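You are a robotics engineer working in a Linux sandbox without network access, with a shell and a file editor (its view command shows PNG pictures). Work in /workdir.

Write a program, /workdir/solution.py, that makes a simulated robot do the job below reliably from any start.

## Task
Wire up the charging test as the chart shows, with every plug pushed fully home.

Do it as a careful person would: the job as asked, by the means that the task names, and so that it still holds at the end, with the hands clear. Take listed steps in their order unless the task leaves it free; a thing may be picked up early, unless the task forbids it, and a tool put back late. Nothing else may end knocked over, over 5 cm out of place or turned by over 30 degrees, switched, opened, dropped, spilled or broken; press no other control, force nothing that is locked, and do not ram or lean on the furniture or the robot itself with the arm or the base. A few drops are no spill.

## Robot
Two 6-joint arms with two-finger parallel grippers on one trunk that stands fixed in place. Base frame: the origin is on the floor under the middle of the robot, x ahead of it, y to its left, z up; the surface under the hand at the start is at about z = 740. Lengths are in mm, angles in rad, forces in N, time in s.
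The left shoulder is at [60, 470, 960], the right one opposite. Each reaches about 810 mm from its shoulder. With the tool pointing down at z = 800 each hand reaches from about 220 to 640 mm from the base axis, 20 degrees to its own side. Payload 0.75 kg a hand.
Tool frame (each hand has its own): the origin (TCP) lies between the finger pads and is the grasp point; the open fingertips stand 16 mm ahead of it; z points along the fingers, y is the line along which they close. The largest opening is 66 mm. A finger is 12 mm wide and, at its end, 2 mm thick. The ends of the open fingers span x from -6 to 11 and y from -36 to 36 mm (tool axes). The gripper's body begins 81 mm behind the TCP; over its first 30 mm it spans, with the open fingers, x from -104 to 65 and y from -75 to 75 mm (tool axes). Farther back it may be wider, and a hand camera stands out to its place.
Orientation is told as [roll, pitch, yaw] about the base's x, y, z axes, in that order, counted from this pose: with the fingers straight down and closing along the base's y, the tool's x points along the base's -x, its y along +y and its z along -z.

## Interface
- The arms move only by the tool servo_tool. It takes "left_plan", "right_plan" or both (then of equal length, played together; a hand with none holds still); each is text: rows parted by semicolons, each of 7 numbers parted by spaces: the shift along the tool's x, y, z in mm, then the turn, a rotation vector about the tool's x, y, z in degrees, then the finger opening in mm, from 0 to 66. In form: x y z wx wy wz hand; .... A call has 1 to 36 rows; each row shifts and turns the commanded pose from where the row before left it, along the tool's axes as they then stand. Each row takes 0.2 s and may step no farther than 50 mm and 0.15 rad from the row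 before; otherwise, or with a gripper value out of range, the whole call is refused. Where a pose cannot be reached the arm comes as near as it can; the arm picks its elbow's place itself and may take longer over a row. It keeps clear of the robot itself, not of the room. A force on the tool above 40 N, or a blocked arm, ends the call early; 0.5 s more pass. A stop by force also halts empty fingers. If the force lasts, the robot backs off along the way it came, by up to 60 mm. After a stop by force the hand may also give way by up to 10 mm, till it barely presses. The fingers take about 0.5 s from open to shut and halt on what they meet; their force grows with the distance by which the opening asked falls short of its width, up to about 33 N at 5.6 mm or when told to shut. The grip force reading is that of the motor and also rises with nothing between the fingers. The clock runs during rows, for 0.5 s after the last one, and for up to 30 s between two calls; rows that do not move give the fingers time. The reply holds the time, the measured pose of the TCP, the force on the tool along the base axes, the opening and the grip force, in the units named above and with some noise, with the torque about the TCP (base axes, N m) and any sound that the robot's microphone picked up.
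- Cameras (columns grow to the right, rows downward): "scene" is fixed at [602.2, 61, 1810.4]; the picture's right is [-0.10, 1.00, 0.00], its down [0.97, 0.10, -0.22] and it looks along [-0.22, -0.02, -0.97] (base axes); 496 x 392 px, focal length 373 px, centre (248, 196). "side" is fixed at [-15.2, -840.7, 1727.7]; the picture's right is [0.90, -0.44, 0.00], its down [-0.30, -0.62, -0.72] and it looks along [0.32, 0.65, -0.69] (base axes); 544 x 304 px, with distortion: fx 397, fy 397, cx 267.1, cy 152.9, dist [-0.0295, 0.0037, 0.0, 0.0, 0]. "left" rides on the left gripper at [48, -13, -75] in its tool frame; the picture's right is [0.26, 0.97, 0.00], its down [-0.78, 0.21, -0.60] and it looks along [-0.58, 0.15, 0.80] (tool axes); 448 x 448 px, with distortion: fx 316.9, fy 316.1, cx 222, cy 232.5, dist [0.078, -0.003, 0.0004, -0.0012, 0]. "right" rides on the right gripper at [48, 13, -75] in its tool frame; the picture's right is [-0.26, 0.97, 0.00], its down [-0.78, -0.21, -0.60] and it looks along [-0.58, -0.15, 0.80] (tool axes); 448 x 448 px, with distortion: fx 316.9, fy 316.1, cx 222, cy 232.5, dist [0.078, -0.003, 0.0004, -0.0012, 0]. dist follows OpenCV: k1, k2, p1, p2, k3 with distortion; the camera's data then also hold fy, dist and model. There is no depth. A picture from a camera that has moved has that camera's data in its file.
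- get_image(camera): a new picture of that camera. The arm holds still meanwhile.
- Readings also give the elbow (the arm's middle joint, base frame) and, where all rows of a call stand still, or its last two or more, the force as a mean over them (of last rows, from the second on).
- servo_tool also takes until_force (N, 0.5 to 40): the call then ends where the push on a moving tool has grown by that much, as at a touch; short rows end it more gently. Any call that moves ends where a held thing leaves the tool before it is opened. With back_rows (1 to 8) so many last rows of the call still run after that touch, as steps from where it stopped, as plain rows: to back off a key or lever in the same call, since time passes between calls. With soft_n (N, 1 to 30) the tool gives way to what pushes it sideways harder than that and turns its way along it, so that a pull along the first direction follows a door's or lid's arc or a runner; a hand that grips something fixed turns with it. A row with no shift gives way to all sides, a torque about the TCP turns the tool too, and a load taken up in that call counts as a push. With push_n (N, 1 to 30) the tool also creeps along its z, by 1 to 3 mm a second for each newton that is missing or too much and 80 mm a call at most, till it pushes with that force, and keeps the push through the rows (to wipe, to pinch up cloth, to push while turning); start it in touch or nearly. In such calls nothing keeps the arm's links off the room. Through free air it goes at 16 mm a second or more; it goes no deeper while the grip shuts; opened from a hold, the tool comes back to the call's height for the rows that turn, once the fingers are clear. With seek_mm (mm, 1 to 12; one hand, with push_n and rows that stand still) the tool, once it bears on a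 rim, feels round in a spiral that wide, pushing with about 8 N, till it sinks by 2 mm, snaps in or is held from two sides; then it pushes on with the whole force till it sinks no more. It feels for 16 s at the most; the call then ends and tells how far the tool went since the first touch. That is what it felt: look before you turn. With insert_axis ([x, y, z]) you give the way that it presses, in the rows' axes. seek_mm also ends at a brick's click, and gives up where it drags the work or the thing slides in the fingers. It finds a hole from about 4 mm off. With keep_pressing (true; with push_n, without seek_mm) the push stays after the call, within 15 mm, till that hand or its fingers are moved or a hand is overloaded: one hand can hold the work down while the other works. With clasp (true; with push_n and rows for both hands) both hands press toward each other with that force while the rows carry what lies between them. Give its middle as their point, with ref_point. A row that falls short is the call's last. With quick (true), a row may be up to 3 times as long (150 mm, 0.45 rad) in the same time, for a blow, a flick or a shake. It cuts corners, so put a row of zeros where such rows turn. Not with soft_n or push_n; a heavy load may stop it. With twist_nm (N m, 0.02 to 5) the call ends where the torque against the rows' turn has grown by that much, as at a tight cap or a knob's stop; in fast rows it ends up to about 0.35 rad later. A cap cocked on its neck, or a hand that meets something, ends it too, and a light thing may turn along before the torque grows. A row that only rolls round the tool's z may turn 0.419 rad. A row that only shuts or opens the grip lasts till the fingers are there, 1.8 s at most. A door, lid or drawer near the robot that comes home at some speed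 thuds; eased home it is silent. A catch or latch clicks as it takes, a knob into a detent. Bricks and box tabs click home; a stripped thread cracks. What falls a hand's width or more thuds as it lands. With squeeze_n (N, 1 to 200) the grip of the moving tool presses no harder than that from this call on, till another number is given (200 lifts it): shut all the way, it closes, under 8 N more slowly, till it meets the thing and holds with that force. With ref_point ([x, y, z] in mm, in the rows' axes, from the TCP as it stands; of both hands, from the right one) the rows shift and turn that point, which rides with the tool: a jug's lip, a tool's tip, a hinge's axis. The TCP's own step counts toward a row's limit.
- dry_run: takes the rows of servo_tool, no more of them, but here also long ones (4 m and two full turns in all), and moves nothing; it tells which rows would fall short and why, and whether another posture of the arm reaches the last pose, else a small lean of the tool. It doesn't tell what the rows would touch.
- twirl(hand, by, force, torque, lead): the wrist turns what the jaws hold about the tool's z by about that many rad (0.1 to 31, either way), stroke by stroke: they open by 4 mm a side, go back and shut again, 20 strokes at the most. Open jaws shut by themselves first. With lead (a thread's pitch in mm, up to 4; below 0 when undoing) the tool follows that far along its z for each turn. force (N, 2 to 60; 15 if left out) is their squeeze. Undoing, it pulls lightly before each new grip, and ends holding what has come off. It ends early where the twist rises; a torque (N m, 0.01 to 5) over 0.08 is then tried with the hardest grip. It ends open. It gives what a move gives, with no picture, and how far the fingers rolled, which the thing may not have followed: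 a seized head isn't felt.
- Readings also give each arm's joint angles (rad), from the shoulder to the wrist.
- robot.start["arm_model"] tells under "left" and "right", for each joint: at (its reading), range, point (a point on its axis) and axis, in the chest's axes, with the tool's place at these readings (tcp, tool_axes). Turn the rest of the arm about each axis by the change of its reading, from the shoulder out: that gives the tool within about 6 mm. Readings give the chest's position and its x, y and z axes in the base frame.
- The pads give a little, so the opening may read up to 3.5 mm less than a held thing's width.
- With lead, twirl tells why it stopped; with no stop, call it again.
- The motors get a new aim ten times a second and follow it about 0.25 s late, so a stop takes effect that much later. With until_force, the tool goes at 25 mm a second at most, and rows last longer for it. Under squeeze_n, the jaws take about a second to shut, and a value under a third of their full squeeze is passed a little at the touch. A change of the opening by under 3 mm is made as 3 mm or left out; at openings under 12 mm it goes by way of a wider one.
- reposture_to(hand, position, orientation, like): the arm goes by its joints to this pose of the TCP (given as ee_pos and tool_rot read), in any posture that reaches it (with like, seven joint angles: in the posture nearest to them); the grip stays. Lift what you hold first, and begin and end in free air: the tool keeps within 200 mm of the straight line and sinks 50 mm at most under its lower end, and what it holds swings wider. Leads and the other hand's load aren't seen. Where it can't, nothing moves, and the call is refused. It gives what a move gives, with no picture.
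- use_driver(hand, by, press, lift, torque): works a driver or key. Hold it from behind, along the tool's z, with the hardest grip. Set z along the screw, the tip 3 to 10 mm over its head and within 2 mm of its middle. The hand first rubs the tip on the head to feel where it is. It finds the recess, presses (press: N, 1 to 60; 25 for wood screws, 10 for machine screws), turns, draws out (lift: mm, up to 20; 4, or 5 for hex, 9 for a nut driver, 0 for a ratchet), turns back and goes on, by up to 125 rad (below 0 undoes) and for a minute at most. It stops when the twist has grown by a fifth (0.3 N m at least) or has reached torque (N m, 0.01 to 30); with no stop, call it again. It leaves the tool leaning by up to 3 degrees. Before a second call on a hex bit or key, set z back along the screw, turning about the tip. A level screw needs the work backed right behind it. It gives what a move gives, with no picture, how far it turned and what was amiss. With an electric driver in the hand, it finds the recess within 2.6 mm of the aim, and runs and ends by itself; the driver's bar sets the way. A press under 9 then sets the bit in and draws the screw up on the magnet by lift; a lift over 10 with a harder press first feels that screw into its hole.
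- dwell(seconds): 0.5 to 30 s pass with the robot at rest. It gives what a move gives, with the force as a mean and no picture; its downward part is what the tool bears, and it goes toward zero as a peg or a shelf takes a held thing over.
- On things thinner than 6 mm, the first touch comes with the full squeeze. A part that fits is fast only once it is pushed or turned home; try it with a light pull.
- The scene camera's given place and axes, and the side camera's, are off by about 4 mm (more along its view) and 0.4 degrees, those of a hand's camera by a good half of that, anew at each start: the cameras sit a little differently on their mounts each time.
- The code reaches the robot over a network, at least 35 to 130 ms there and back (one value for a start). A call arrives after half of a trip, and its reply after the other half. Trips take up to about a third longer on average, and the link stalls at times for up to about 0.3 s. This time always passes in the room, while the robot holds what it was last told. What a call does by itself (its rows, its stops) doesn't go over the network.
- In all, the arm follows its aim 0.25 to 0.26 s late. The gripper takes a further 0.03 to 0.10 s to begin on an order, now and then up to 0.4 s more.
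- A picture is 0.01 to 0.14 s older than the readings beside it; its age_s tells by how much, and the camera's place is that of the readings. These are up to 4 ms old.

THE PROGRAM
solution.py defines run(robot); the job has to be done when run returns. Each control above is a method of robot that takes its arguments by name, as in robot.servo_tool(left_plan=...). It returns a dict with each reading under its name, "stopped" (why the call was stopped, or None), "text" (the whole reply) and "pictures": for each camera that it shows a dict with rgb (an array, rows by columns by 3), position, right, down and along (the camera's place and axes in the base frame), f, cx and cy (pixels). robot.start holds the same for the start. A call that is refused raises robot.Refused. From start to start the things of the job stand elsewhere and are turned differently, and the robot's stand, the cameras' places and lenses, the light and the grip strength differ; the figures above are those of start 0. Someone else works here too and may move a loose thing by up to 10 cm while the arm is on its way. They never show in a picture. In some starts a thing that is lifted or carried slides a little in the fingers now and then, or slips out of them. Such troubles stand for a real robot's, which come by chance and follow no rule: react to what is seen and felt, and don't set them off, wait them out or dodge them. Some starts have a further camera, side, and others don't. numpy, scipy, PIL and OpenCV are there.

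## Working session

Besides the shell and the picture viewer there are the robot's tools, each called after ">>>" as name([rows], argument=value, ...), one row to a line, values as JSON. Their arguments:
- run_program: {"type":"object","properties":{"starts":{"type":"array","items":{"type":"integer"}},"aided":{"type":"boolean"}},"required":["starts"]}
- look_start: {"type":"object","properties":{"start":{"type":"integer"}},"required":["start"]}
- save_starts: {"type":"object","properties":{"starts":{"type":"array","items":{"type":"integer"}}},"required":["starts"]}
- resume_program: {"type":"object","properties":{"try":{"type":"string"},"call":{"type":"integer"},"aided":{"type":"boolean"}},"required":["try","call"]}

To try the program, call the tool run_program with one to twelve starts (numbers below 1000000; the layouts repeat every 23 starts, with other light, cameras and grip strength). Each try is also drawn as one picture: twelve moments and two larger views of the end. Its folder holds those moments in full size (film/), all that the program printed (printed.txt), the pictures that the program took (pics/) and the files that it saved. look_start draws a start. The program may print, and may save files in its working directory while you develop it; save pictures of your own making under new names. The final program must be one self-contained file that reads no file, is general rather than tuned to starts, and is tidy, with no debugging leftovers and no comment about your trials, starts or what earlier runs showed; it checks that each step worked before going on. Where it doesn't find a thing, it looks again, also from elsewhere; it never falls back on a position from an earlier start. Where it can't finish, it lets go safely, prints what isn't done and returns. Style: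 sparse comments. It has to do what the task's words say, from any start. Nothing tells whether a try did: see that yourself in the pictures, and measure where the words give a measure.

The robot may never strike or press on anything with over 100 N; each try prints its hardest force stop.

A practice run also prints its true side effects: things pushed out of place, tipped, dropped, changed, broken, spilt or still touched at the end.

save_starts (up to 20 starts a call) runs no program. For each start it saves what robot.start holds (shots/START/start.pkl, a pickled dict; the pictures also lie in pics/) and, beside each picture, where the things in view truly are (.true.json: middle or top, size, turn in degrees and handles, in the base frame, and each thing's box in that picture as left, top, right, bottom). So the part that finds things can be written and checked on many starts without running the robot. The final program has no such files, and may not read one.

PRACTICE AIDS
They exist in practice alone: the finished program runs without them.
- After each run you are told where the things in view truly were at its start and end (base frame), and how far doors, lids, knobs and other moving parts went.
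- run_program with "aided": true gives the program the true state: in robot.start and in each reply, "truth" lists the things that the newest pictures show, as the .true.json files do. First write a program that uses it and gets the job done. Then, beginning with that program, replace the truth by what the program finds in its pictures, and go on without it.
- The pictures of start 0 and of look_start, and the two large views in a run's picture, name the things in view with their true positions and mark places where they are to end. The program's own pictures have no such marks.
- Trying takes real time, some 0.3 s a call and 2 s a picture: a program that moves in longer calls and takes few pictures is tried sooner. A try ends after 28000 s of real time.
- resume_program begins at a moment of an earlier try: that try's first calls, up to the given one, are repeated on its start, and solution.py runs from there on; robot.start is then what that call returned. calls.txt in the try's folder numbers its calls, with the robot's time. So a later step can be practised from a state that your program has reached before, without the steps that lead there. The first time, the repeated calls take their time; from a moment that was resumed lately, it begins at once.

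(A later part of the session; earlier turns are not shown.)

```bash
cd /workdir && cat src/c_arm.py src/dbg.py
```

```text
# ---------------------------------------------------------------- the robot

BENCH_Z, CRUISE, OPEN = 740.0, 135.0, 66.0


def raised(pose):
    return np.r_[pose[0][:2], max(pose[0][2], CRUISE)], pose[1]


class Linkage:
    """Kinematics of one arm in the base frame: two links and a ball wrist."""
    JOINTS = [0, 1, 3, 4, 5, 6]

    def __init__(self, model, chest):
        at, points, axes, self.limits = (np.array(model[k])[self.JOINTS] for k in ("at", "point", "axis", "range"))
        self.shoulder, self.spin = chest + points[1], np.sign(axes[0, 2])
        self.axes = np.array([self.spin * EZ, EY, EY, self.spin * EZ, EY, self.spin * EZ])
        self.links = np.zeros((6, 3))
        self.links[1] = (points[2] - points[1]) @ turn(self.spin * at[0]) @ rod(EY * at[1]) * [1, 0, 1]
        self.links[[2, 4], 2] = norm(points[4] - points[2]), norm(model["tcp"] - points[4])

    def unfold(self, q):
        p, R, points, axes = self.shoulder, np.eye(3), [], []
        for axis, link, angle in zip(self.axes, self.links, q):
            points.append(p)
            axes.append(R @ axis)
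            R = R @ rod(axis * angle)
            p = p + R @ link
        return (p, R), np.array(points), np.array(axes)

    def forward(self, q):
        return self.unfold(q)[0]

    def levers(self, q):
        pose, points, axes = self.unfold(q)
        return np.cross(axes, pose[0] - points)

    def postures(self, pose):
        """The joint angles that reach the pose, with the wrist bent either way."""
        upper, fore, hand = norm(self.links[[1, 2, 4]])
        w = pose[0] - hand * pose[1][:, 2] - self.shoulder
        bend = math.atan2(self.links[1, 0], self.links[1, 2])
        elbow = math.acos(np.clip((w @ w - upper ** 2 - fore ** 2) / (2 * upper * fore), -1, 1))
        swing = math.atan2(w[1], w[0])
        dip = math.atan2(norm(w[:2]), w[2]) - math.atan2(fore * math.sin(elbow), upper + fore * math.cos(elbow))
        M = (turn(swing) @ rod(EY * (dip + elbow))).T @ pose[1]
        q = np.array([swing, dip - bend, elbow + bend, math.atan2(M[1, 2], M[0, 2]),
                      math.acos(np.clip(M[2, 2], -1, 1)), math.atan2(M[2, 1], -M[2, 0])])
        q[[0, 3, 5]] *= self.spin
        return [q, wrap(q * [1, 1, 1, 1, -1, 1] + [0, 0, 0, math.pi, 0, math.pi])]

    def room(self, q):
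        """How far a posture is from joint limits, a stretched elbow and a straight wrist."""
        return min((q - self.limits[:, 0]).min(), (self.limits[:, 1] - q).min(), q[2] - 0.35, abs(q[4]) - 0.04)


class Arm:
    """Moves one arm along true poses, leading each joint by its friction."""
    PLAY = np.array([5.0, 13.0, 7.0, 3.0, 5.0, 7.0]) / 1000
    STIFFNESS = np.array([80.0, 225.0, 225.0, 47.0, 78.0, 10.0])

    def __init__(self, cell, name, start):
        self.cell, self.name, self.side = cell, name, 1 if name == "left" else -1
        self.links, self.q = Linkage(start["arm_model"][name], np.array(start["chest position"])), np.zeros(6)
        self.read(start)
        self.aim, self.load, self.opening = self.q, np.zeros(6), min(self.width, OPEN)
        self.lead = np.array([-self.PLAY, self.PLAY])
        self.mount = chain(inverse(self.links.forward(self.q)), View(start["pictures"][name]).given)

    def read(self, reply):
        get = lambda key: np.array(reply[f"{self.name}_{key}"], float)
        pose = get("ee_pos"), Rotation.from_euler("xyz", get("tool_rot")).as_matrix() @ TOOL_DOWN
        angles = get("joint angles")[Linkage.JOINTS]
        before, self.q = self.q, min(self.links.postures(pose), key=lambda q: norm(q - angles))
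        self.width, self.force = float(get("width")), get("contact_force")
        return np.abs(self.q - before).max()

    def pose(self):
        return self.cell.belief.tool(self, self.q)

    def postures(self, pose):
        return self.cell.belief.postures(self, pose)

    def line(self, poses, step=35.0, q=None):
        """Joint angles along straight lines through the poses."""
        q = self.q if q is None else q
        here, path = self.cell.belief.tool(self, q), []
        for pose in poses:
            d = gap(pose, here)
            count = max(1, math.ceil(max(norm(d[:3]) / step, norm(d[3:]) / 0.11)))
            for i in range(1, count + 1):
                options = [q + wrap(p - q) for p in self.postures(nudged(here, d * i / count))]
                q = min(options, key=lambda p: norm(p - q))
                path.append(q)
            here = pose
        return path

    def ease(self, poses, q=None):
        """The least room that the joints have on the straight way through the poses."""
        return min(map(self.links.room, self.line(poses, 25.0, q)))

    def move(self, *poses, step=35.0, rest=0, push=0.0, ramp=0):
        """Follows the poses. Over ramp more rows the tool builds up a push in N along x, or first drops it."""
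        start, path = self.q, self.line(poses, step)
        load = self.links.levers(path[-1]) @ self.cell.belief.bench()[1][:, 0] * push / self.STIFFNESS / 1000
        last, lead, way, aims = start, self.aim - self.load - start, np.zeros(6), []
        loads = list(np.linspace(self.load, load, ramp + 1)[1:])
        rows = [(q, self.load) for q in path] + [(path[-1], a) for a in loads] if push else \
            [(start, a) for a in loads] + [(q, load) for q in path]
        for q, extra in rows:
            moving = np.abs(q - last) > 0.0003
            way = np.where(moving, np.sign(q - last), way)
            lead = np.where(way > 0, self.lead[1], np.where(way < 0, self.lead[0], np.clip(lead, *self.lead)))
            last = np.where(moving, q, last)
            aims.append(q + lead + extra)
        free, self.load = not (push or self.load.any()), rows[-1][1]
        reply = self.send(aims, rest)
        if free and not reply["stopped"]:
            self.learn(way, self.q - start)
        return reply

    def learn(self, way, travel):
        """Notes how far each joint's aim has to lead it in either direction."""
        for j in np.flatnonzero(way):
            edge = int(way[j] > 0)
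            change = np.clip(self.aim[j] - self.q[j] - self.lead[edge, j], -0.02, 0.02)
            far = abs(travel[j]) > 0.03
            self.lead[edge, j] += (0.7 if far else 0.4) * change
            self.lead[1 - edge, j] += (0.5 if far else 0.15) * change
        middle, play = self.lead.mean(0), np.diff(self.lead, axis=0)[0] / 2
        play = np.clip(play, 0.3 * self.PLAY, 2 * self.PLAY)
        self.lead = np.array([middle - play, middle + play])

    def send(self, aims, rest=0):
        """Plays joint aims as rows of tool steps."""
        here, rows = self.links.forward(self.aim), []
        for aim in aims:
            goal = self.links.forward(aim)
            d = gap(goal, here)
            count = max(1, math.ceil(max(norm(d[:3]) / 48, norm(d[3:]) / 0.14)))
            for i in range(count):
                R = nudged(here, d * i / count)[1]
                rows.append([*(R.T @ d[:3] / count), *np.degrees(R.T @ d[3:] / count), self.opening])
            here, self.aim = goal, aim
        rows += [[0] * 6 + [self.opening]] * rest
        for i in range(0, len(rows), 36):
            plan = "; ".join(" ".join(f"{v:.3f}" for v in row) for row in rows[i:i + 36])
            reply = self.cell.call("servo_tool", **{self.name + "_plan": plan})
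            if reply["stopped"]:
                self.aim, self.load = self.q, np.zeros(6)
                break
        return reply

    def swing(self, q):
        """Goes to a posture joint by joint, through free air."""
        position, R = self.links.forward(q)
        self.cell.call("reposture_to", hand=self.name, position=position.tolist(), like=np.insert(q, 2, 0).tolist(),
                       orientation=Rotation.from_matrix(R @ TOOL_DOWN).as_euler("xyz").tolist())
        self.aim = q

    def travel(self, pose, q=None):
        """Goes over everything on the bench to a pose, arriving in posture q."""
        way = [raised(self.pose()), raised(pose)]
        q = max(self.postures(way[1]), key=self.links.room) if q is None else q
        if self.ease(way) > 0.08 and norm(self.line(way)[-1] - q) < 0.2:
            return self.move(*way, pose, step=45, rest=1)
        if self.pose()[0][2] < CRUISE - 10:
            self.move(way[0])
        self.swing(q)
        return self.move(pose, rest=1)

    def park(self):
        pose = chain(inverse(self.cell.belief.bench()), (np.array([290, 400 * self.side, BENCH_Z + 220]), lean(0)))
        if norm(pose[0] - self.pose()[0]) > 40:
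            self.opening = OPEN
            self.travel(pose, self.postures(pose)[0])

    def grip(self, opening):
        self.opening = opening
        return self.send([], 2)

    def settle(self, pose, point=PINCH, within=0.5, tries=5, axes=(1, 1, 1)):
        """Corrects the pose till the given point of the tool is close to its place."""
        for left in range(tries, -1, -1):
            here = self.pose()
            miss = norm((pose[0] + pose[1] @ point - here[0] - here[1] @ point) * axes)
            if (miss < within and norm(gap(pose, here)[3:]) < 0.025) or not left:
                return miss
            self.move(pose)


class Belief:
    """Kalman filter for the bench, the phones, the joint offsets and the cameras."""
    ROW, PHONE = slice(0, 4), slice(4, 13)
    OFFSET = {"left": slice(13, 19), "right": slice(31, 37)}
    MOUNT = {"left": slice(19, 25), "right": slice(37, 43)}
    FLEX = {"left": slice(25, 31), "right": slice(43, 49)}
    FLEXING = spread(0.45, 0.2)

    def __init__(self, row):
        arm = np.r_[np.radians([1.2, 0.8, 0.8, 3, 2, 3]), spread(0.3, 0.25), self.FLEXING]
        self.x = np.r_[row, np.zeros(45)]
        self.doubt = np.diag(np.r_[10, 10, 3, 0.02, np.tile([3, 1, 0.01], 3), arm, arm] ** 2)

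    def bench(self, x=None):
        x = self.x if x is None else x
        return x[:3], turn(x[3])

    def phones(self):
        return self.x[self.PHONE].reshape(3, 3)

    def solids(self):
        solids = SOLIDS.copy()
        solids[3:, :, 0] += self.phones()[:, :1]
        return solids

    def socket(self, name):
        _, y, part = SOCKETS[name]
        dx, dy, yaw = self.phones()[part - 1] if part else np.zeros(3)
        return np.array([dx, y + dy, SOCKET_Z - (0.2 if part else 0)]), turn(yaw)

    def tool(self, arm, q, x=None):
        x = self.x if x is None else x
        pose = nudged(arm.links.forward(q + x[self.OFFSET[arm.name]]), x[self.FLEX[arm.name]])
        return chain(inverse(self.bench(x)), pose)

    def postures(self, arm, pose):
        true = arm.links.postures(nudged(chain(self.bench(), pose), -self.x[self.FLEX[arm.name]]))
        return [q - self.x[self.OFFSET[arm.name]] for q in true]

    def mount(self, arm, x=None):
        return nudged(arm.mount, (self.x if x is None else x)[self.MOUNT[arm.name]])

    def camera(self, arm, x=None):
        return chain(self.tool(arm, arm.q, x), self.mount(arm, x))

    def travelled(self, arm, angle):
        """What a picture told about the arm's flex fades as the arm moves on."""
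        i, keep = self.FLEX[arm.name], math.exp(-angle / 0.15)
        self.x[i] *= keep
        self.doubt[i] *= keep
        self.doubt[:, i] *= keep
        self.doubt[i, i] += np.diag(self.FLEXING ** 2) * (1 - keep ** 2)

    def loosen(self, part, sigma):
        i = 1 + 3 * part + np.arange(3)
        self.doubt[i, i] += np.square(sigma)

    def motion(self, view, arm):
        """How the camera's pose follows the state."""
        view.pose = self.camera(arm)
        J = np.zeros((6, len(self.x)))
        for i in np.r_[self.ROW, self.OFFSET[arm.name], self.MOUNT[arm.name], self.FLEX[arm.name]]:
            J[:, i] = gap(self.camera(arm, self.x + np.eye(len(self.x))[i] * 1e-4), view.pose) / 1e-4
        return J

    def slopes(self, view, motion, points, parts):
        """How the pixels of landmarks follow the state: points by picture axes by state."""
        pull = view.slopes(points)
        J = np.concatenate([-pull, np.cross(pull, (points - view.pose[0])[:, None])], 2) @ motion
        for part, y in enumerate(PHONES.values(), 1):
            i, j = parts == part, 1 + 3 * part
            swing = np.cross(EZ, points[i] - EY * y - [*self.phones()[part - 1, :2], 0])
            J[i, :, j:j + 2] = pull[i, :, :2]
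            J[i, :, j + 2] = np.einsum("nkj,nj->nk", pull[i], swing)
        return J

    def visible(self, view):
        points, tangents = MARKS.placed(self.phones())
        uv, normals = view.edges(points, tangents)
        ray = view.pose[0] - points
        ok = view.shows(uv) & ((unit(ray) * MARKS.facing).sum(1) > 0.12) & (-ray @ view.pose[1][:, 2] > 20)
        size = view.focal[0] / norm(ray)
        ok &= (size > 0.75) | (MARKS.part > 0) | (MARKS.weight < 1) | (MARKS.step.sum(1) > 0)
        i = np.flatnonzero(ok)
        i = i[~hidden(points[i], view.pose[0], self.solids())]
        return i, points[i], uv[i], normals[i]

    def follow_phones(self, view):
        """Looks for each phone along its cradle; tells whether one has slid."""
        field, i, slid = view.gradients(), self.visible(view)[0], False
        points, tangents = MARKS.placed(self.phones())
        for part in (1, 2, 3):
            own = i[MARKS.part[i] == part]
            shifts, scores = np.arange(-45, 3, 0.5) - self.phones()[part - 1, 0], []
            if len(own) < 40:
                continue
            for shift in np.r_[0, shifts]:
                uv, normals = view.edges(points[own] + EX * shift, tangents[own])
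                seen = [view.sample(uv[None], field[..., k:k + 3])[0] * normals[:, k // 3, None] for k in (0, 3)]
                scores.append((sum(seen) * MARKS.step[own]).sum(1) @ (np.abs(tangents[own, 1]) * view.shows(uv)))
            shift = shifts[np.argmax(scores[1:])]
            if abs(shift) > 1.5 and max(scores) > 1.3 * max(scores[0], 2):
                self.x[1 + 3 * part] += shift
                self.loosen(part, [1.5, 0.5, 0.005])
                log("PHONE", part, len(own), shift, scores[0], max(scores))  #D
                slid = True
        return slid

    def absorb(self, view, arm):
        """Fits the landmarks to a picture; returns the share of them that was found."""
        first, prior = self.x.copy(), np.linalg.inv(self.doubt)
        motion = self.motion(view, arm)

        def update(J, error, weight):
            H = J.T @ (J * weight[:, None]) + prior
            return H, np.linalg.solve(H, J.T @ (weight * error) - prior @ (self.x - first))

        i, points, uv, normals = self.visible(view)
        if len(i) < 20:
            return 0.0
        J = self.slopes(view, motion, points, MARKS.part[i])
        blur = np.sqrt(np.median(np.einsum("nkj,nkj->nk", J @ self.doubt, J).max(1)))
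        if blur > 3:
            wide = blur > 8
            goal = view.slide(uv, normals, MARKS.step[i], int(min(3 * blur + 8, 70)),
                              np.radians([-7.5, -5, -2.5, 0, 2.5, 5, 7.5] if wide else [0]),
                              (0.92, 0.96, 1, 1.04, 1.08) if wide else (1,))
            self.x = self.x + update(J.reshape(2 * len(i), -1), (goal - uv).ravel(), np.full(2 * len(i), 1 / len(i)))[1]
        share = 0.0
        for reach in (7, 5, 4, 3, 2, 2, 1.5) if blur > 3 else (4, 3, 2, 1.5):
            motion = self.motion(view, arm)
            i, points, uv, normals = self.visible(view)
            if len(i) < 20:
                share = 0.0
                break
            offset, weight = view.seek(uv, normals, MARKS.step[i], reach)
            J = np.einsum("nk,nkj->nj", normals, self.slopes(view, motion, points, MARKS.part[i]))
            error, trust = offset, MARKS.weight[i] * weight * min(3, 250 / len(i))
            for _ in range(3):
                H, d = update(J, offset, robust(trust, error, reach))
                error = offset - J @ d
            self.x = self.x + d
            share = float(((np.abs(error) < 0.8) & (weight > 0.2)).mean())
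        if share < 0.7: log("absorb", arm.name, "n", len(i), "blur %.1f share %.2f" % (blur, share))  #D
        if share > 0.45:
            self.doubt = np.linalg.inv(H)
        else:
            self.x = first
        view.pose = self.camera(arm)
        view.marks = i  #D
        return share


class Cell:
    """The robot with what is known about its surroundings."""

    def __init__(self, robot):
        self.robot, self.belief, self.snaps = robot, Belief([0, 0, BENCH_Z, 0]), 0
        self.arms = {name: Arm(self, name, robot.start) for name in HANDS}
        self.active, self.seated, self.doubtful = None, set(), set()

    def call(self, tool, **arguments):
        reply = getattr(self.robot, tool)(**arguments)
        if "left_ee_pos" in reply:
            for arm in self.arms.values():
                self.belief.travelled(arm, arm.read(reply))
        self.snaps += "snap" in reply["text"]
        record(self, tool, arguments, reply)  #D
        return reply

    def picture(self, camera):
        return View(self.call("get_image", camera=camera)["pictures"][camera])

    def frame(self, arm, view):
        """Gives a hand's picture its pose and hides the fingers."""
        view.pose = self.belief.mount(arm)
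        for solid in finger_solids(arm.width):
            view.cover(solid, 4)
        view.pose = self.belief.camera(arm)
        return view

    def absorb(self, view, arm):
        """Refines the calibration with a hand's picture, if it shows the devices."""
        share = self.belief.absorb(view, arm)
        if share > 0.45 and self.belief.follow_phones(view):
            share = self.belief.absorb(view, arm)
        return share

    def look(self, arm):
        view = self.frame(arm, self.picture(arm.name))
        self.absorb(view, arm)
        return view

    def take_turn(self, arm):
        self.active = arm
        for other in self.arms.values():
            if other is not arm:
                other.park()

    def plug_in(self, socket):
        kind = SOCKETS[socket][0]
        return Plug(kind, chain(self.belief.socket(socket), (-EX * PLUGS[kind][0][0], np.eye(3))), socket=socket)

    def solids(self, without=None):
        """Boxes around the devices and the plugs that sit in them."""
        return np.array([*self.belief.solids(), *(self.plug_in(s).solid() for s in self.seated if s != without)])

    def clear(self, arm, pose, plug):
        """Whether the hand, open around a plug, keeps off the devices and the robot's deck."""
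        fingers = [a + (b - a) * u for solid in finger_solids(plug.across() + 12)
                   for a, b in itertools.combinations(solid, 2) for u in (0, 0.25, 0.5, 0.75)]
        base = chain(self.belief.bench(), pose)
        wrist = base[0] - base[1][:, 2] * arm.links.links[4, 2] - arm.links.shoulder
        return not within(np.r_[BODY, fingers] @ pose[1].T + pose[0], self.solids(plug.socket), 2.5).any() and \
            (BODY @ base[1][0]).min() + base[0][0] > DECK_X and norm(wrist[:2]) > 150


import pickle, time, os
np.set_printoptions(linewidth=220, suppress=True, precision=2)
REC = []
def log(*a, **k):
    with open('say.txt', 'a') as f: print('[%d]' % len(REC), *a, file=f, **k)
def record(cell, tool, arguments, reply):
    r = dict(reply); r['tool'] = tool; r['args'] = arguments; r['x'] = cell.belief.x.copy()
    r['aim'] = {h: (a.aim.copy(), a.q.copy(), a.lead.copy()) for h, a in cell.arms.items()}
    r['mount'] = {h: a.mount for h, a in cell.arms.items()}; r['width'] = {h: a.width for h, a in cell.arms.items()}; r['doubt'] = cell.belief.doubt.copy() if r['pictures'] else None
    r['seated'] = set(cell.seated); REC.append(r)
    odd = [l for l in reply['text'].split('\n') if not l.startswith(('left', 'right', 'chest', 'clock', 'taken', 'stops so'))]
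    if odd or reply['stopped']: log('REPLY', reply['stopped'], odd)
def show(d): return d*[1,1,1,57.3,57.3,57.3]
def sketch(sv, leads, trails, out=None):
    b=sv.quality.argmax(0)
    im=(np.take_along_axis(np.array([l.flat for l in sv.layers]),b[None,...,None],0)[0]*(sv.quality.max(0)>0)[...,None]).clip(0,255).astype(np.uint8)[...,::-1].copy()
    line=lambda c,closed,col:cv2.polylines(im,[((c-Layer.CORNER)[:,::-1]*16).astype(np.int32)],closed,col,1,cv2.LINE_AA,4)
    for lead,t,col in zip(leads,trails,[(255,0,0),(0,150,0),(255,0,255),(0,0,0)]):
        for q in lead[:2]:
            c=np.array([[1,1],[1,-1],[-1,-1],[-1,1]])*q.half[:2];line(np.r_[c[:1],[[q.half[0]+q.nose,0]],c[1:]]@q.level()[1][:2,:2].T+q.pose[0][:2],True,col)
        if t:
            trail,i,_=t;pts=[]
            for place,par in trail[::-1]: pts.append(place[i]);i=par[i]
            line(np.array(pts),False,col)
    sv.picture=im[::-1,::-1]
    if REC: cv2.imwrite('s_%04d_survey.jpg'%len(REC),sv.picture,[1,88])
def snap(view, name, points=None, scale=2):
    im = cv2.resize(view.rgb[..., ::-1], None, fx=scale, fy=scale, interpolation=cv2.INTER_CUBIC)
    for k, P in enumerate(points or []):
        if len(P):
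            for u in view.project(np.array(P)).clip(-999,999): cv2.circle(im, tuple(int(v) for v in ((u + .5) * scale - .5) * 16), 12, [(255, 0, 255), (0, 255, 0), (255, 255, 0), (0, 0, 255)][k % 4], -1, cv2.LINE_AA, 4)
    cv2.imwrite('s_%04d_%s.jpg' % (len(REC), name), im[::-1, ::-1], [1, 88])
_run = run
def run(robot):
    try: _run(robot)
    except Exception:
        import traceback; log(traceback.format_exc()); raise
    finally:
        pickle.dump([robot.start] + REC, open('log.pkl', 'wb'))
```

```bash
cd /workdir && cat src/d_find.py
```

```text
# ---------------------------------------------------------------- finding things

def find_row(view, floor):
    """How well the coloured devices match a picture, and the bench's place (x, y, z, yaw) in the base frame."""
    cell, (red, green, blue) = 4.0, np.moveaxis(view.soft, 2, 0)
    red, blue = (c / np.median(c / (green + 1)) for c in (red, blue))
    tints = {"red": red - 2 * green + np.minimum(blue, green), "green": green - np.maximum(red, blue),
             "yellow": np.minimum(red, green) - blue - np.abs(red - green), "blue": blue - 0.5 * (red + green)}
    level = np.maximum(np.maximum(red, green), blue) + 25
    xs, ys = np.arange(0, 1100, cell), np.arange(-1000, 1000, cell)
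    uv = view.project(np.stack([*np.meshgrid(xs, ys, indexing="ij"), np.full((len(xs), len(ys)), floor + 45)], -1))
    maps = {k: np.clip(view.sample(uv, (t / level).astype(np.float32)) / 0.15 - 0.3, 0, 1) * view.shows(uv)
            for k, t in tints.items()}
    tops = [(k, 74, y, 74, 36) for k, y in PHONES.items()] + [("blue", 42, -218, 42, 42)]
    best = (-np.inf, None)
    for yaw in np.radians(np.arange(-30, 31, 2.0)):
        local = np.stack(np.meshgrid(np.arange(-90, 91), np.arange(-110, 111), indexing="ij"), -1) * cell
        local, total = local @ turn(yaw)[:2, :2], 0
        for colour, x, y, a, b in tops:
            out = (np.abs(local - [x, y]) - [a, b]).max(-1)
            rim, around = (out < 0) & (out > -9), (out > 5) & (out < 18)
            kernel = (rim / rim.sum() - around / around.sum()).astype(np.float32)
            total = total + cv2.filter2D(maps[colour], -1, kernel, borderType=cv2.BORDER_CONSTANT) / len(tops)
        i, j = np.unravel_index(total.argmax(), total.shape)
        if total[i, j] > best[0]:
            best = float(total[i, j]), np.array([xs[i], ys[j], floor, yaw])
    return best


def sharpness(view, points):
    """Pixels per mm on the bench in the worst direction, less for a slanting look."""
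    J = view.slopes(points)[..., :2]
    squares, area = (J * J).sum((-1, -2)) / 2, J[..., 0, 0] * J[..., 1, 1] - J[..., 0, 1] * J[..., 1, 0]
    least = np.sqrt(np.maximum(squares - np.sqrt(np.maximum(squares ** 2 - area ** 2, 0)), 0))
    return least * unit(view.pose[0] - points)[..., 2] * view.shows(view.project(points))


def choose_stations(cell, height):
    """Few hand poses whose pictures together show the bench in front of the devices."""
    cells = np.array([[x, y, 0.0] for x in range(-290, 10, 20) for y in range(-480, 461, 20)])
    options = []
    for arm in cell.arms.values():
        view = cell.frame(arm, View(cell.robot.start["pictures"][arm.name]))
        view.free = cv2.erode(view.free, np.ones((21, 21), np.uint8), borderValue=0)
        for x, y, tilt, yaw in itertools.product((-280, -220, -160, -100), range(-120, 481, 40), (-20, -8, 4, 16),
                                                 np.radians([0, -30, -60, -90])):
            pose = np.array([x, y * arm.side, height]), lean(tilt, yaw * arm.side)
            if arm.links.room(arm.postures(pose)[0]) > 0.2:
                view.pose = chain(pose, cell.belief.mount(arm))
                options.append((arm, pose, np.sqrt(np.clip((sharpness(view, cells) - 0.35) / 0.45, 0, 1))))
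    gains, chosen = np.array([option[2] for option in options]), []

    def best(others):
        return int(np.maximum(gains, gains[others].max(0, initial=0)).sum(1).argmax())

    while len(chosen) < 10 and gains[chosen].max(0, initial=0).mean() < 0.99:
        chosen.append(best(chosen))
        for i in 2 * list(range(len(chosen))):
            chosen[i] = best(chosen[:i] + chosen[i + 1:])
    log("stations", len(options), [(options[i][0].name, options[i][1][0]) for i in chosen], gains[chosen].max(0).mean())  #D
    return sorted((options[i][:2] for i in chosen), key=lambda s: (s[0].name, s[1][0][1] * s[0].side))


class Layer:
    """One picture laid flat on the bench, a cell per mm: how orange, how dark and how sharply seen."""
    CORNER, EXTENT = np.array([-360.0, -560.0]), (400, 1120)

    def __init__(self, view, solids):
        cells = np.dstack([np.moveaxis(np.indices(self.EXTENT), 0, -1) + self.CORNER, np.full(self.EXTENT, 3.0)])
        uv, coarse, self.view = view.project(cells), cells[2::4, 2::4], view
        behind = hidden(coarse.reshape(-1, 3), view.pose[0], solids + [[-3] * 3, [3] * 3]) | within(coarse.reshape(-1, 3), solids, 3)
        maps = np.dstack([sharpness(view, coarse), behind.reshape(coarse.shape[:2])])
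        sharp, behind = np.moveaxis(cv2.resize(maps, self.EXTENT[::-1]), 2, 0)
        seen = view.shows(uv) & (behind < 0.5)
        self.quality = cv2.GaussianBlur(sharp, (0, 0), 6).astype(np.float32) * seen
        flat = view.sample(uv, view.soft)
        bare = flat[seen & (cells[..., 0] > -250)]
        white = np.median(bare, 0) + 1 if len(bare) else np.ones(3, np.float32)
        view.soft, flat = view.soft * white.mean() / white, flat * white.mean() / white
        grey = np.where(seen, flat.max(2), 0)
        around = cv2.morphologyEx(grey, cv2.MORPH_CLOSE, np.ones((25, 25), np.uint8))
        self.orange = np.clip(orange(flat) / (flat[..., 0] + 20) / 0.28 - 0.2, 0, 1) * seen
        off_bench = np.clip(3 - 4 * around / white.mean(), 0, 0.6)
        self.dark = np.clip((around - grey) / (around + white.mean()) / 0.25 - 0.3, off_bench, 1) * seen * (1 - self.orange)
        self.flat = flat  #D

    @classmethod
    def index(cls, points):
        i = np.clip((points[..., :2] - cls.CORNER).round().astype(int), 0, np.array(cls.EXTENT) - 1)
        return i[..., 0], i[..., 1]


class Plug:
    def __init__(self, kind, pose, score=1.0, socket=None):
        self.kind, self.pose, self.score, self.socket = kind, pose, score, socket
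        self.half, _, self.nose = PLUGS[kind]

    def tail(self):
        return self.pose[0] - self.pose[1][:, 0] * self.half[0]

    def upright(self):
        return abs(self.pose[1][2, 2]) > 0.7

    def level(self):
        return self.pose[0], turn(heading(self.pose[1]))

    def across(self):
        return 2 * self.half[1 if self.upright() else 2]

    def near(self, other):
        return self.kind == other.kind and norm(self.pose[0] - other.pose[0]) < 8

    def solid(self):
        return np.array([self.pose[0] - self.half, self.pose[0] + self.half])


def contrast(view, kind, pose):
    """How well a plug's outline parts its colour from the surroundings, from 0 to 1."""
    uv, normals = view.edges(*plug_outline(view, kind, pose))
    ok, size = view.shows(uv), view.focal[0] / norm(pose[0] - view.pose[0])
    if ok.mean() < 0.4:
        return 0.0
    inner, outer, far = (view.sample((uv + normals * d)[None, ok], view.soft)[0]
                         for d in (0.8 + 0.5 * size, -0.8 - 0.5 * size, -2 - 3 * size))
    if kind == "round":
        step = (outer.mean(1) - inner.mean(1)) / (0.45 * np.median(far) + 5)
    else:
        step = (orange(inner) / (inner[:, 0] + 20) - np.maximum(orange(outer) / (outer[:, 0] + 20), 0)) / 0.22
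    return float(np.clip(step, 0, 1).mean())


def identify(view, kind, place, yaw, slack=2.0, search=0):
    """The plug of a kind, lying flat or on its side, that best explains the picture at a place."""
    found, R = [], np.kron(np.eye(2), turn(yaw))
    doubt = R @ np.diag(spread([slack, slack, 0.6], [2, 0.8, 8]) ** 2) @ R.T
    for roll in (0,) if kind == "round" else (0, 1):
        pose = np.r_[place[:2], PLUGS[kind][0][2 - roll]], turn(yaw) @ rod(EX * roll * math.pi / 2)
        pose = fit_plug(view, kind, pose, doubt, (5, 4, 3, 2, 2) if search else (3, 2, 2), search)[0]
        found.append(Plug(kind, pose, contrast(view, kind, pose) * (1 - 0.1 * roll)))
    return max(found, key=lambda plug: plug.score)


def cheapest_pairs(costs, count, missing):
    """The cheapest choice of count pairs (row, column) in which no index occurs twice."""
    @functools.lru_cache(None)
    def solve(free, left):
        if not left or len(free) < 2:
            return missing * left, ()
        options = [solve(free[1:], left)]
        for j in free[1:]:
            pair = min((free[0], j), (j, free[0]), key=lambda p: costs[p])
            if costs[pair] < missing:
                total, rest = solve(tuple(k for k in free[1:] if k != j), left - 1)
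                options.append((total + costs[pair], (pair, *rest)))
        return min(options)

    return solve(tuple(range(len(costs))), count)


class Survey:
    """The loose plugs on the bench and the cords between them, from pictures taken above it."""
    LENGTH, STEP = 296.0, 3.0

    def __init__(self, layers):
        self.layers, self.quality = layers, np.array([layer.quality for layer in layers])
        self.colours = {False: np.array([layer.orange for layer in layers]), True: np.array([layer.dark for layer in layers])}
        best = self.quality.argmax(0)[None]
        self.mosaic = {black: np.take_along_axis(maps, best, 0)[0] for black, maps in self.colours.items()}
        self.clutter = np.maximum(*self.mosaic.values())

    def blobs(self, black):
        """Places and headings of things shaped like a plug with a cord at one end."""
        grid, scores = np.moveaxis(np.indices((81, 81)), 0, -1) - 40.0, []
        yaws, side = np.radians(np.arange(0, 360, 10)), 8 if black else 11
        for yaw in yaws:
            x, y = np.moveaxis(grid @ turn(yaw)[:2, :2], 2, 0)
            y = np.abs(y)
            zones = [(1.0, (np.abs(x) < 13) & (y < side - 4)), (-0.6, (np.abs(x) < 13) & (y > side) & (y < side + 4)),
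                     (0.15, (x < -17) & (x > -30) & (y < 1.5)), (-0.25, (x < -18) & (x > -26) & (y > 5) & (y < 9)),
                     (-0.3, (x > 17 + 10 * black) & (x < 23 + 14 * black) & (y < 5))]
            scores.append(cv2.filter2D(self.mosaic[black], -1, sum(w * z / z.sum() for w, z in zones).astype(np.float32)))
        scores = np.array(scores)
        best = scores.max(0)
        peaks = np.argwhere((best > 0.55) & (best == cv2.dilate(best, np.ones((17, 17), np.uint8))))
        peaks = sorted(map(tuple, peaks), key=lambda p: -best[p])[:14]
        return [(p + Layer.CORNER, yaws[scores[:, p[0], p[1]].argmax()]) for p in peaks]

    def candidates(self, kinds):
        """For each thing that may be a plug, what it would be as either end of a lead."""
        found = []
        for place, yaw in self.blobs("round" in kinds):
            cells = Layer.index(place + oval(0, 0, 16, 16))
            view = max(self.layers, key=lambda layer: layer.quality[cells].min() + layer.quality[cells].mean()).view
            ends = [identify(view, kind, place, yaw) for kind in kinds]
            if max(end.score for end in ends) > 0.45 and not any(ends[0].near(other[0]) for other in found):
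                found.append(ends)
            log("   candidate", place, round(math.degrees(yaw)), [(round(p.score, 2), p.upright()) for p in ends])  #D
        return found

    def cord_at(self, points, z, black):
        """How much the pictures speak for a cord at these places and this height."""
        eyes = np.array([layer.view.pose[0] for layer in self.layers])[:, None]
        flat = points + (points - eyes[..., :2]) * (z - 3) / (eyes[..., 2:] - z)
        cells = np.arange(len(eyes))[:, None], *Layer.index(flat)
        weight = self.quality[cells] ** 8
        return ((self.colours[black][cells] * weight).sum(0) + 0.6e-5) / (weight.sum(0) + 1e-5)

    def trace(self, plug, ends):
        """Cost of the best smooth cord of the right length from a plug to each of the ends."""
        bends = np.radians([-24, -16, -10, -5, 0, 5, 10, 16, 24])
        place, way, cost = plug.tail()[None, :2], np.array([heading(plug.pose[1]) + math.pi]), np.zeros(1)
        best, rise = np.full(len(ends), 70.0), plug.pose[0][2] - 4
        trail, self.paths = [], [None] * len(ends)  #D
        for length in np.arange(self.STEP, self.LENGTH + 40, self.STEP):
            z = 3 + rise * math.cos(min(length / 130, 1) * math.pi / 2) ** 2
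            way = (way[:, None] + bends).ravel()
            place = np.repeat(place, len(bends), 0) + self.STEP * np.c_[np.cos(way), np.sin(way)]
            cost = (cost[:, None] + 5 * bends ** 2).ravel() + 2 * (1 - self.cord_at(place, z, plug.kind == "round")) ** 2
            order = np.argsort(cost)
            order = order[cost[order] < cost.min() + 16]
            cell = np.c_[place / 1.5, way / 0.17][order].round().astype(int) @ [1000000, 1000, 1]
            keep = order[np.sort(np.unique(cell, return_index=True)[1])[:1500]]
            place, way, cost = place[keep], way[keep], cost[keep]
            trail.append((place, keep // len(bends)))  #D
            short = (length - self.LENGTH + 0.25 * rise) / (8 if plug.socket else 4)
            for i, end in enumerate(ends if length > 200 else ()):
                miss = (norm(place - end.tail()[:2]) / 2.5) ** 2 + (wrap(way - heading(end.pose[1])) / 0.3) ** 2
                total = (cost + miss).min() + 8 * math.log(1 + short ** 2 / 8)
                if total < best[i]: self.paths[i] = (trail[:], (cost + miss).argmin(), length)  #D
                best[i] = min(best[i], total)
        return best

    def leads(self, kinds, count, seated, before):
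        """Pairs the plugs up by their cords and by what lay there before; gives (end, end, margin) for each lead."""
        ends = [[plug if plug.kind == kind else None for kind in kinds] for plug in seated] + self.candidates(kinds)
        plugs = [max(filter(None, options), key=lambda plug: plug.score) for options in ends]
        cords, self.trails = [], []  #D
        for plug in plugs: cords.append(self.trace(plug, plugs)); self.trails.append(self.paths)  #D
        cords = np.array(cords).reshape(len(plugs), len(plugs))  #D
        #F cords = np.array([self.trace(plug, plugs) for plug in plugs]).reshape(len(plugs), len(plugs))
        cords[:, :len(seated)] = cords[:len(seated)].T - 40
        cords[:len(seated)] = cords[:, :len(seated)].T
        costs = np.full(cords.shape, np.inf)
        for i, j in itertools.permutations(range(len(ends)), 2):
            a, b = ends[i][0], ends[j][1]
            if a and b and not (a.socket and b.socket):
                known = any(a.near(c) and b.near(d) or a.near(d) and b.near(c) for c, d, _ in before)
                costs[i, j] = (cords[i, j] + cords[j, i]) / 2 + 30 * (2 - a.score - b.score) - 8 * known
        total, chosen = cheapest_pairs(costs, count, 75)
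        leads = []
        for i, j in chosen:
            others = costs.copy()
            others[i, j] = others[j, i] = np.inf
            leads.append((ends[i][0], ends[j][1], cheapest_pairs(others, count, 75)[0] - total))
            log("  lead", *[(p.socket or p.pose[0][:2].round(), round(math.degrees(heading(p.pose[1]))), round(p.score, 2)) for p in leads[-1][:2]], "cost %.0f margin %.0f" % (costs[i, j], leads[-1][2]), [t and t[2] for t in (self.trails[i][j], self.trails[j][i])])  #D
        sketch(self, leads, [self.trails[i][j] or self.trails[j][i] for i, j in chosen])  #D
        return leads

    def mess(self, pose, first, last, inner, outer):
        """Area in square mm of cords and plugs in two strips on either side of a pose."""
        ys = np.arange(inner, outer)
        points = np.array([[x, y, 0] for x in np.arange(first, last) for y in np.r_[ys, -ys]])
        return float(self.clutter[Layer.index(points @ pose[1].T + pose[0])].sum())
```

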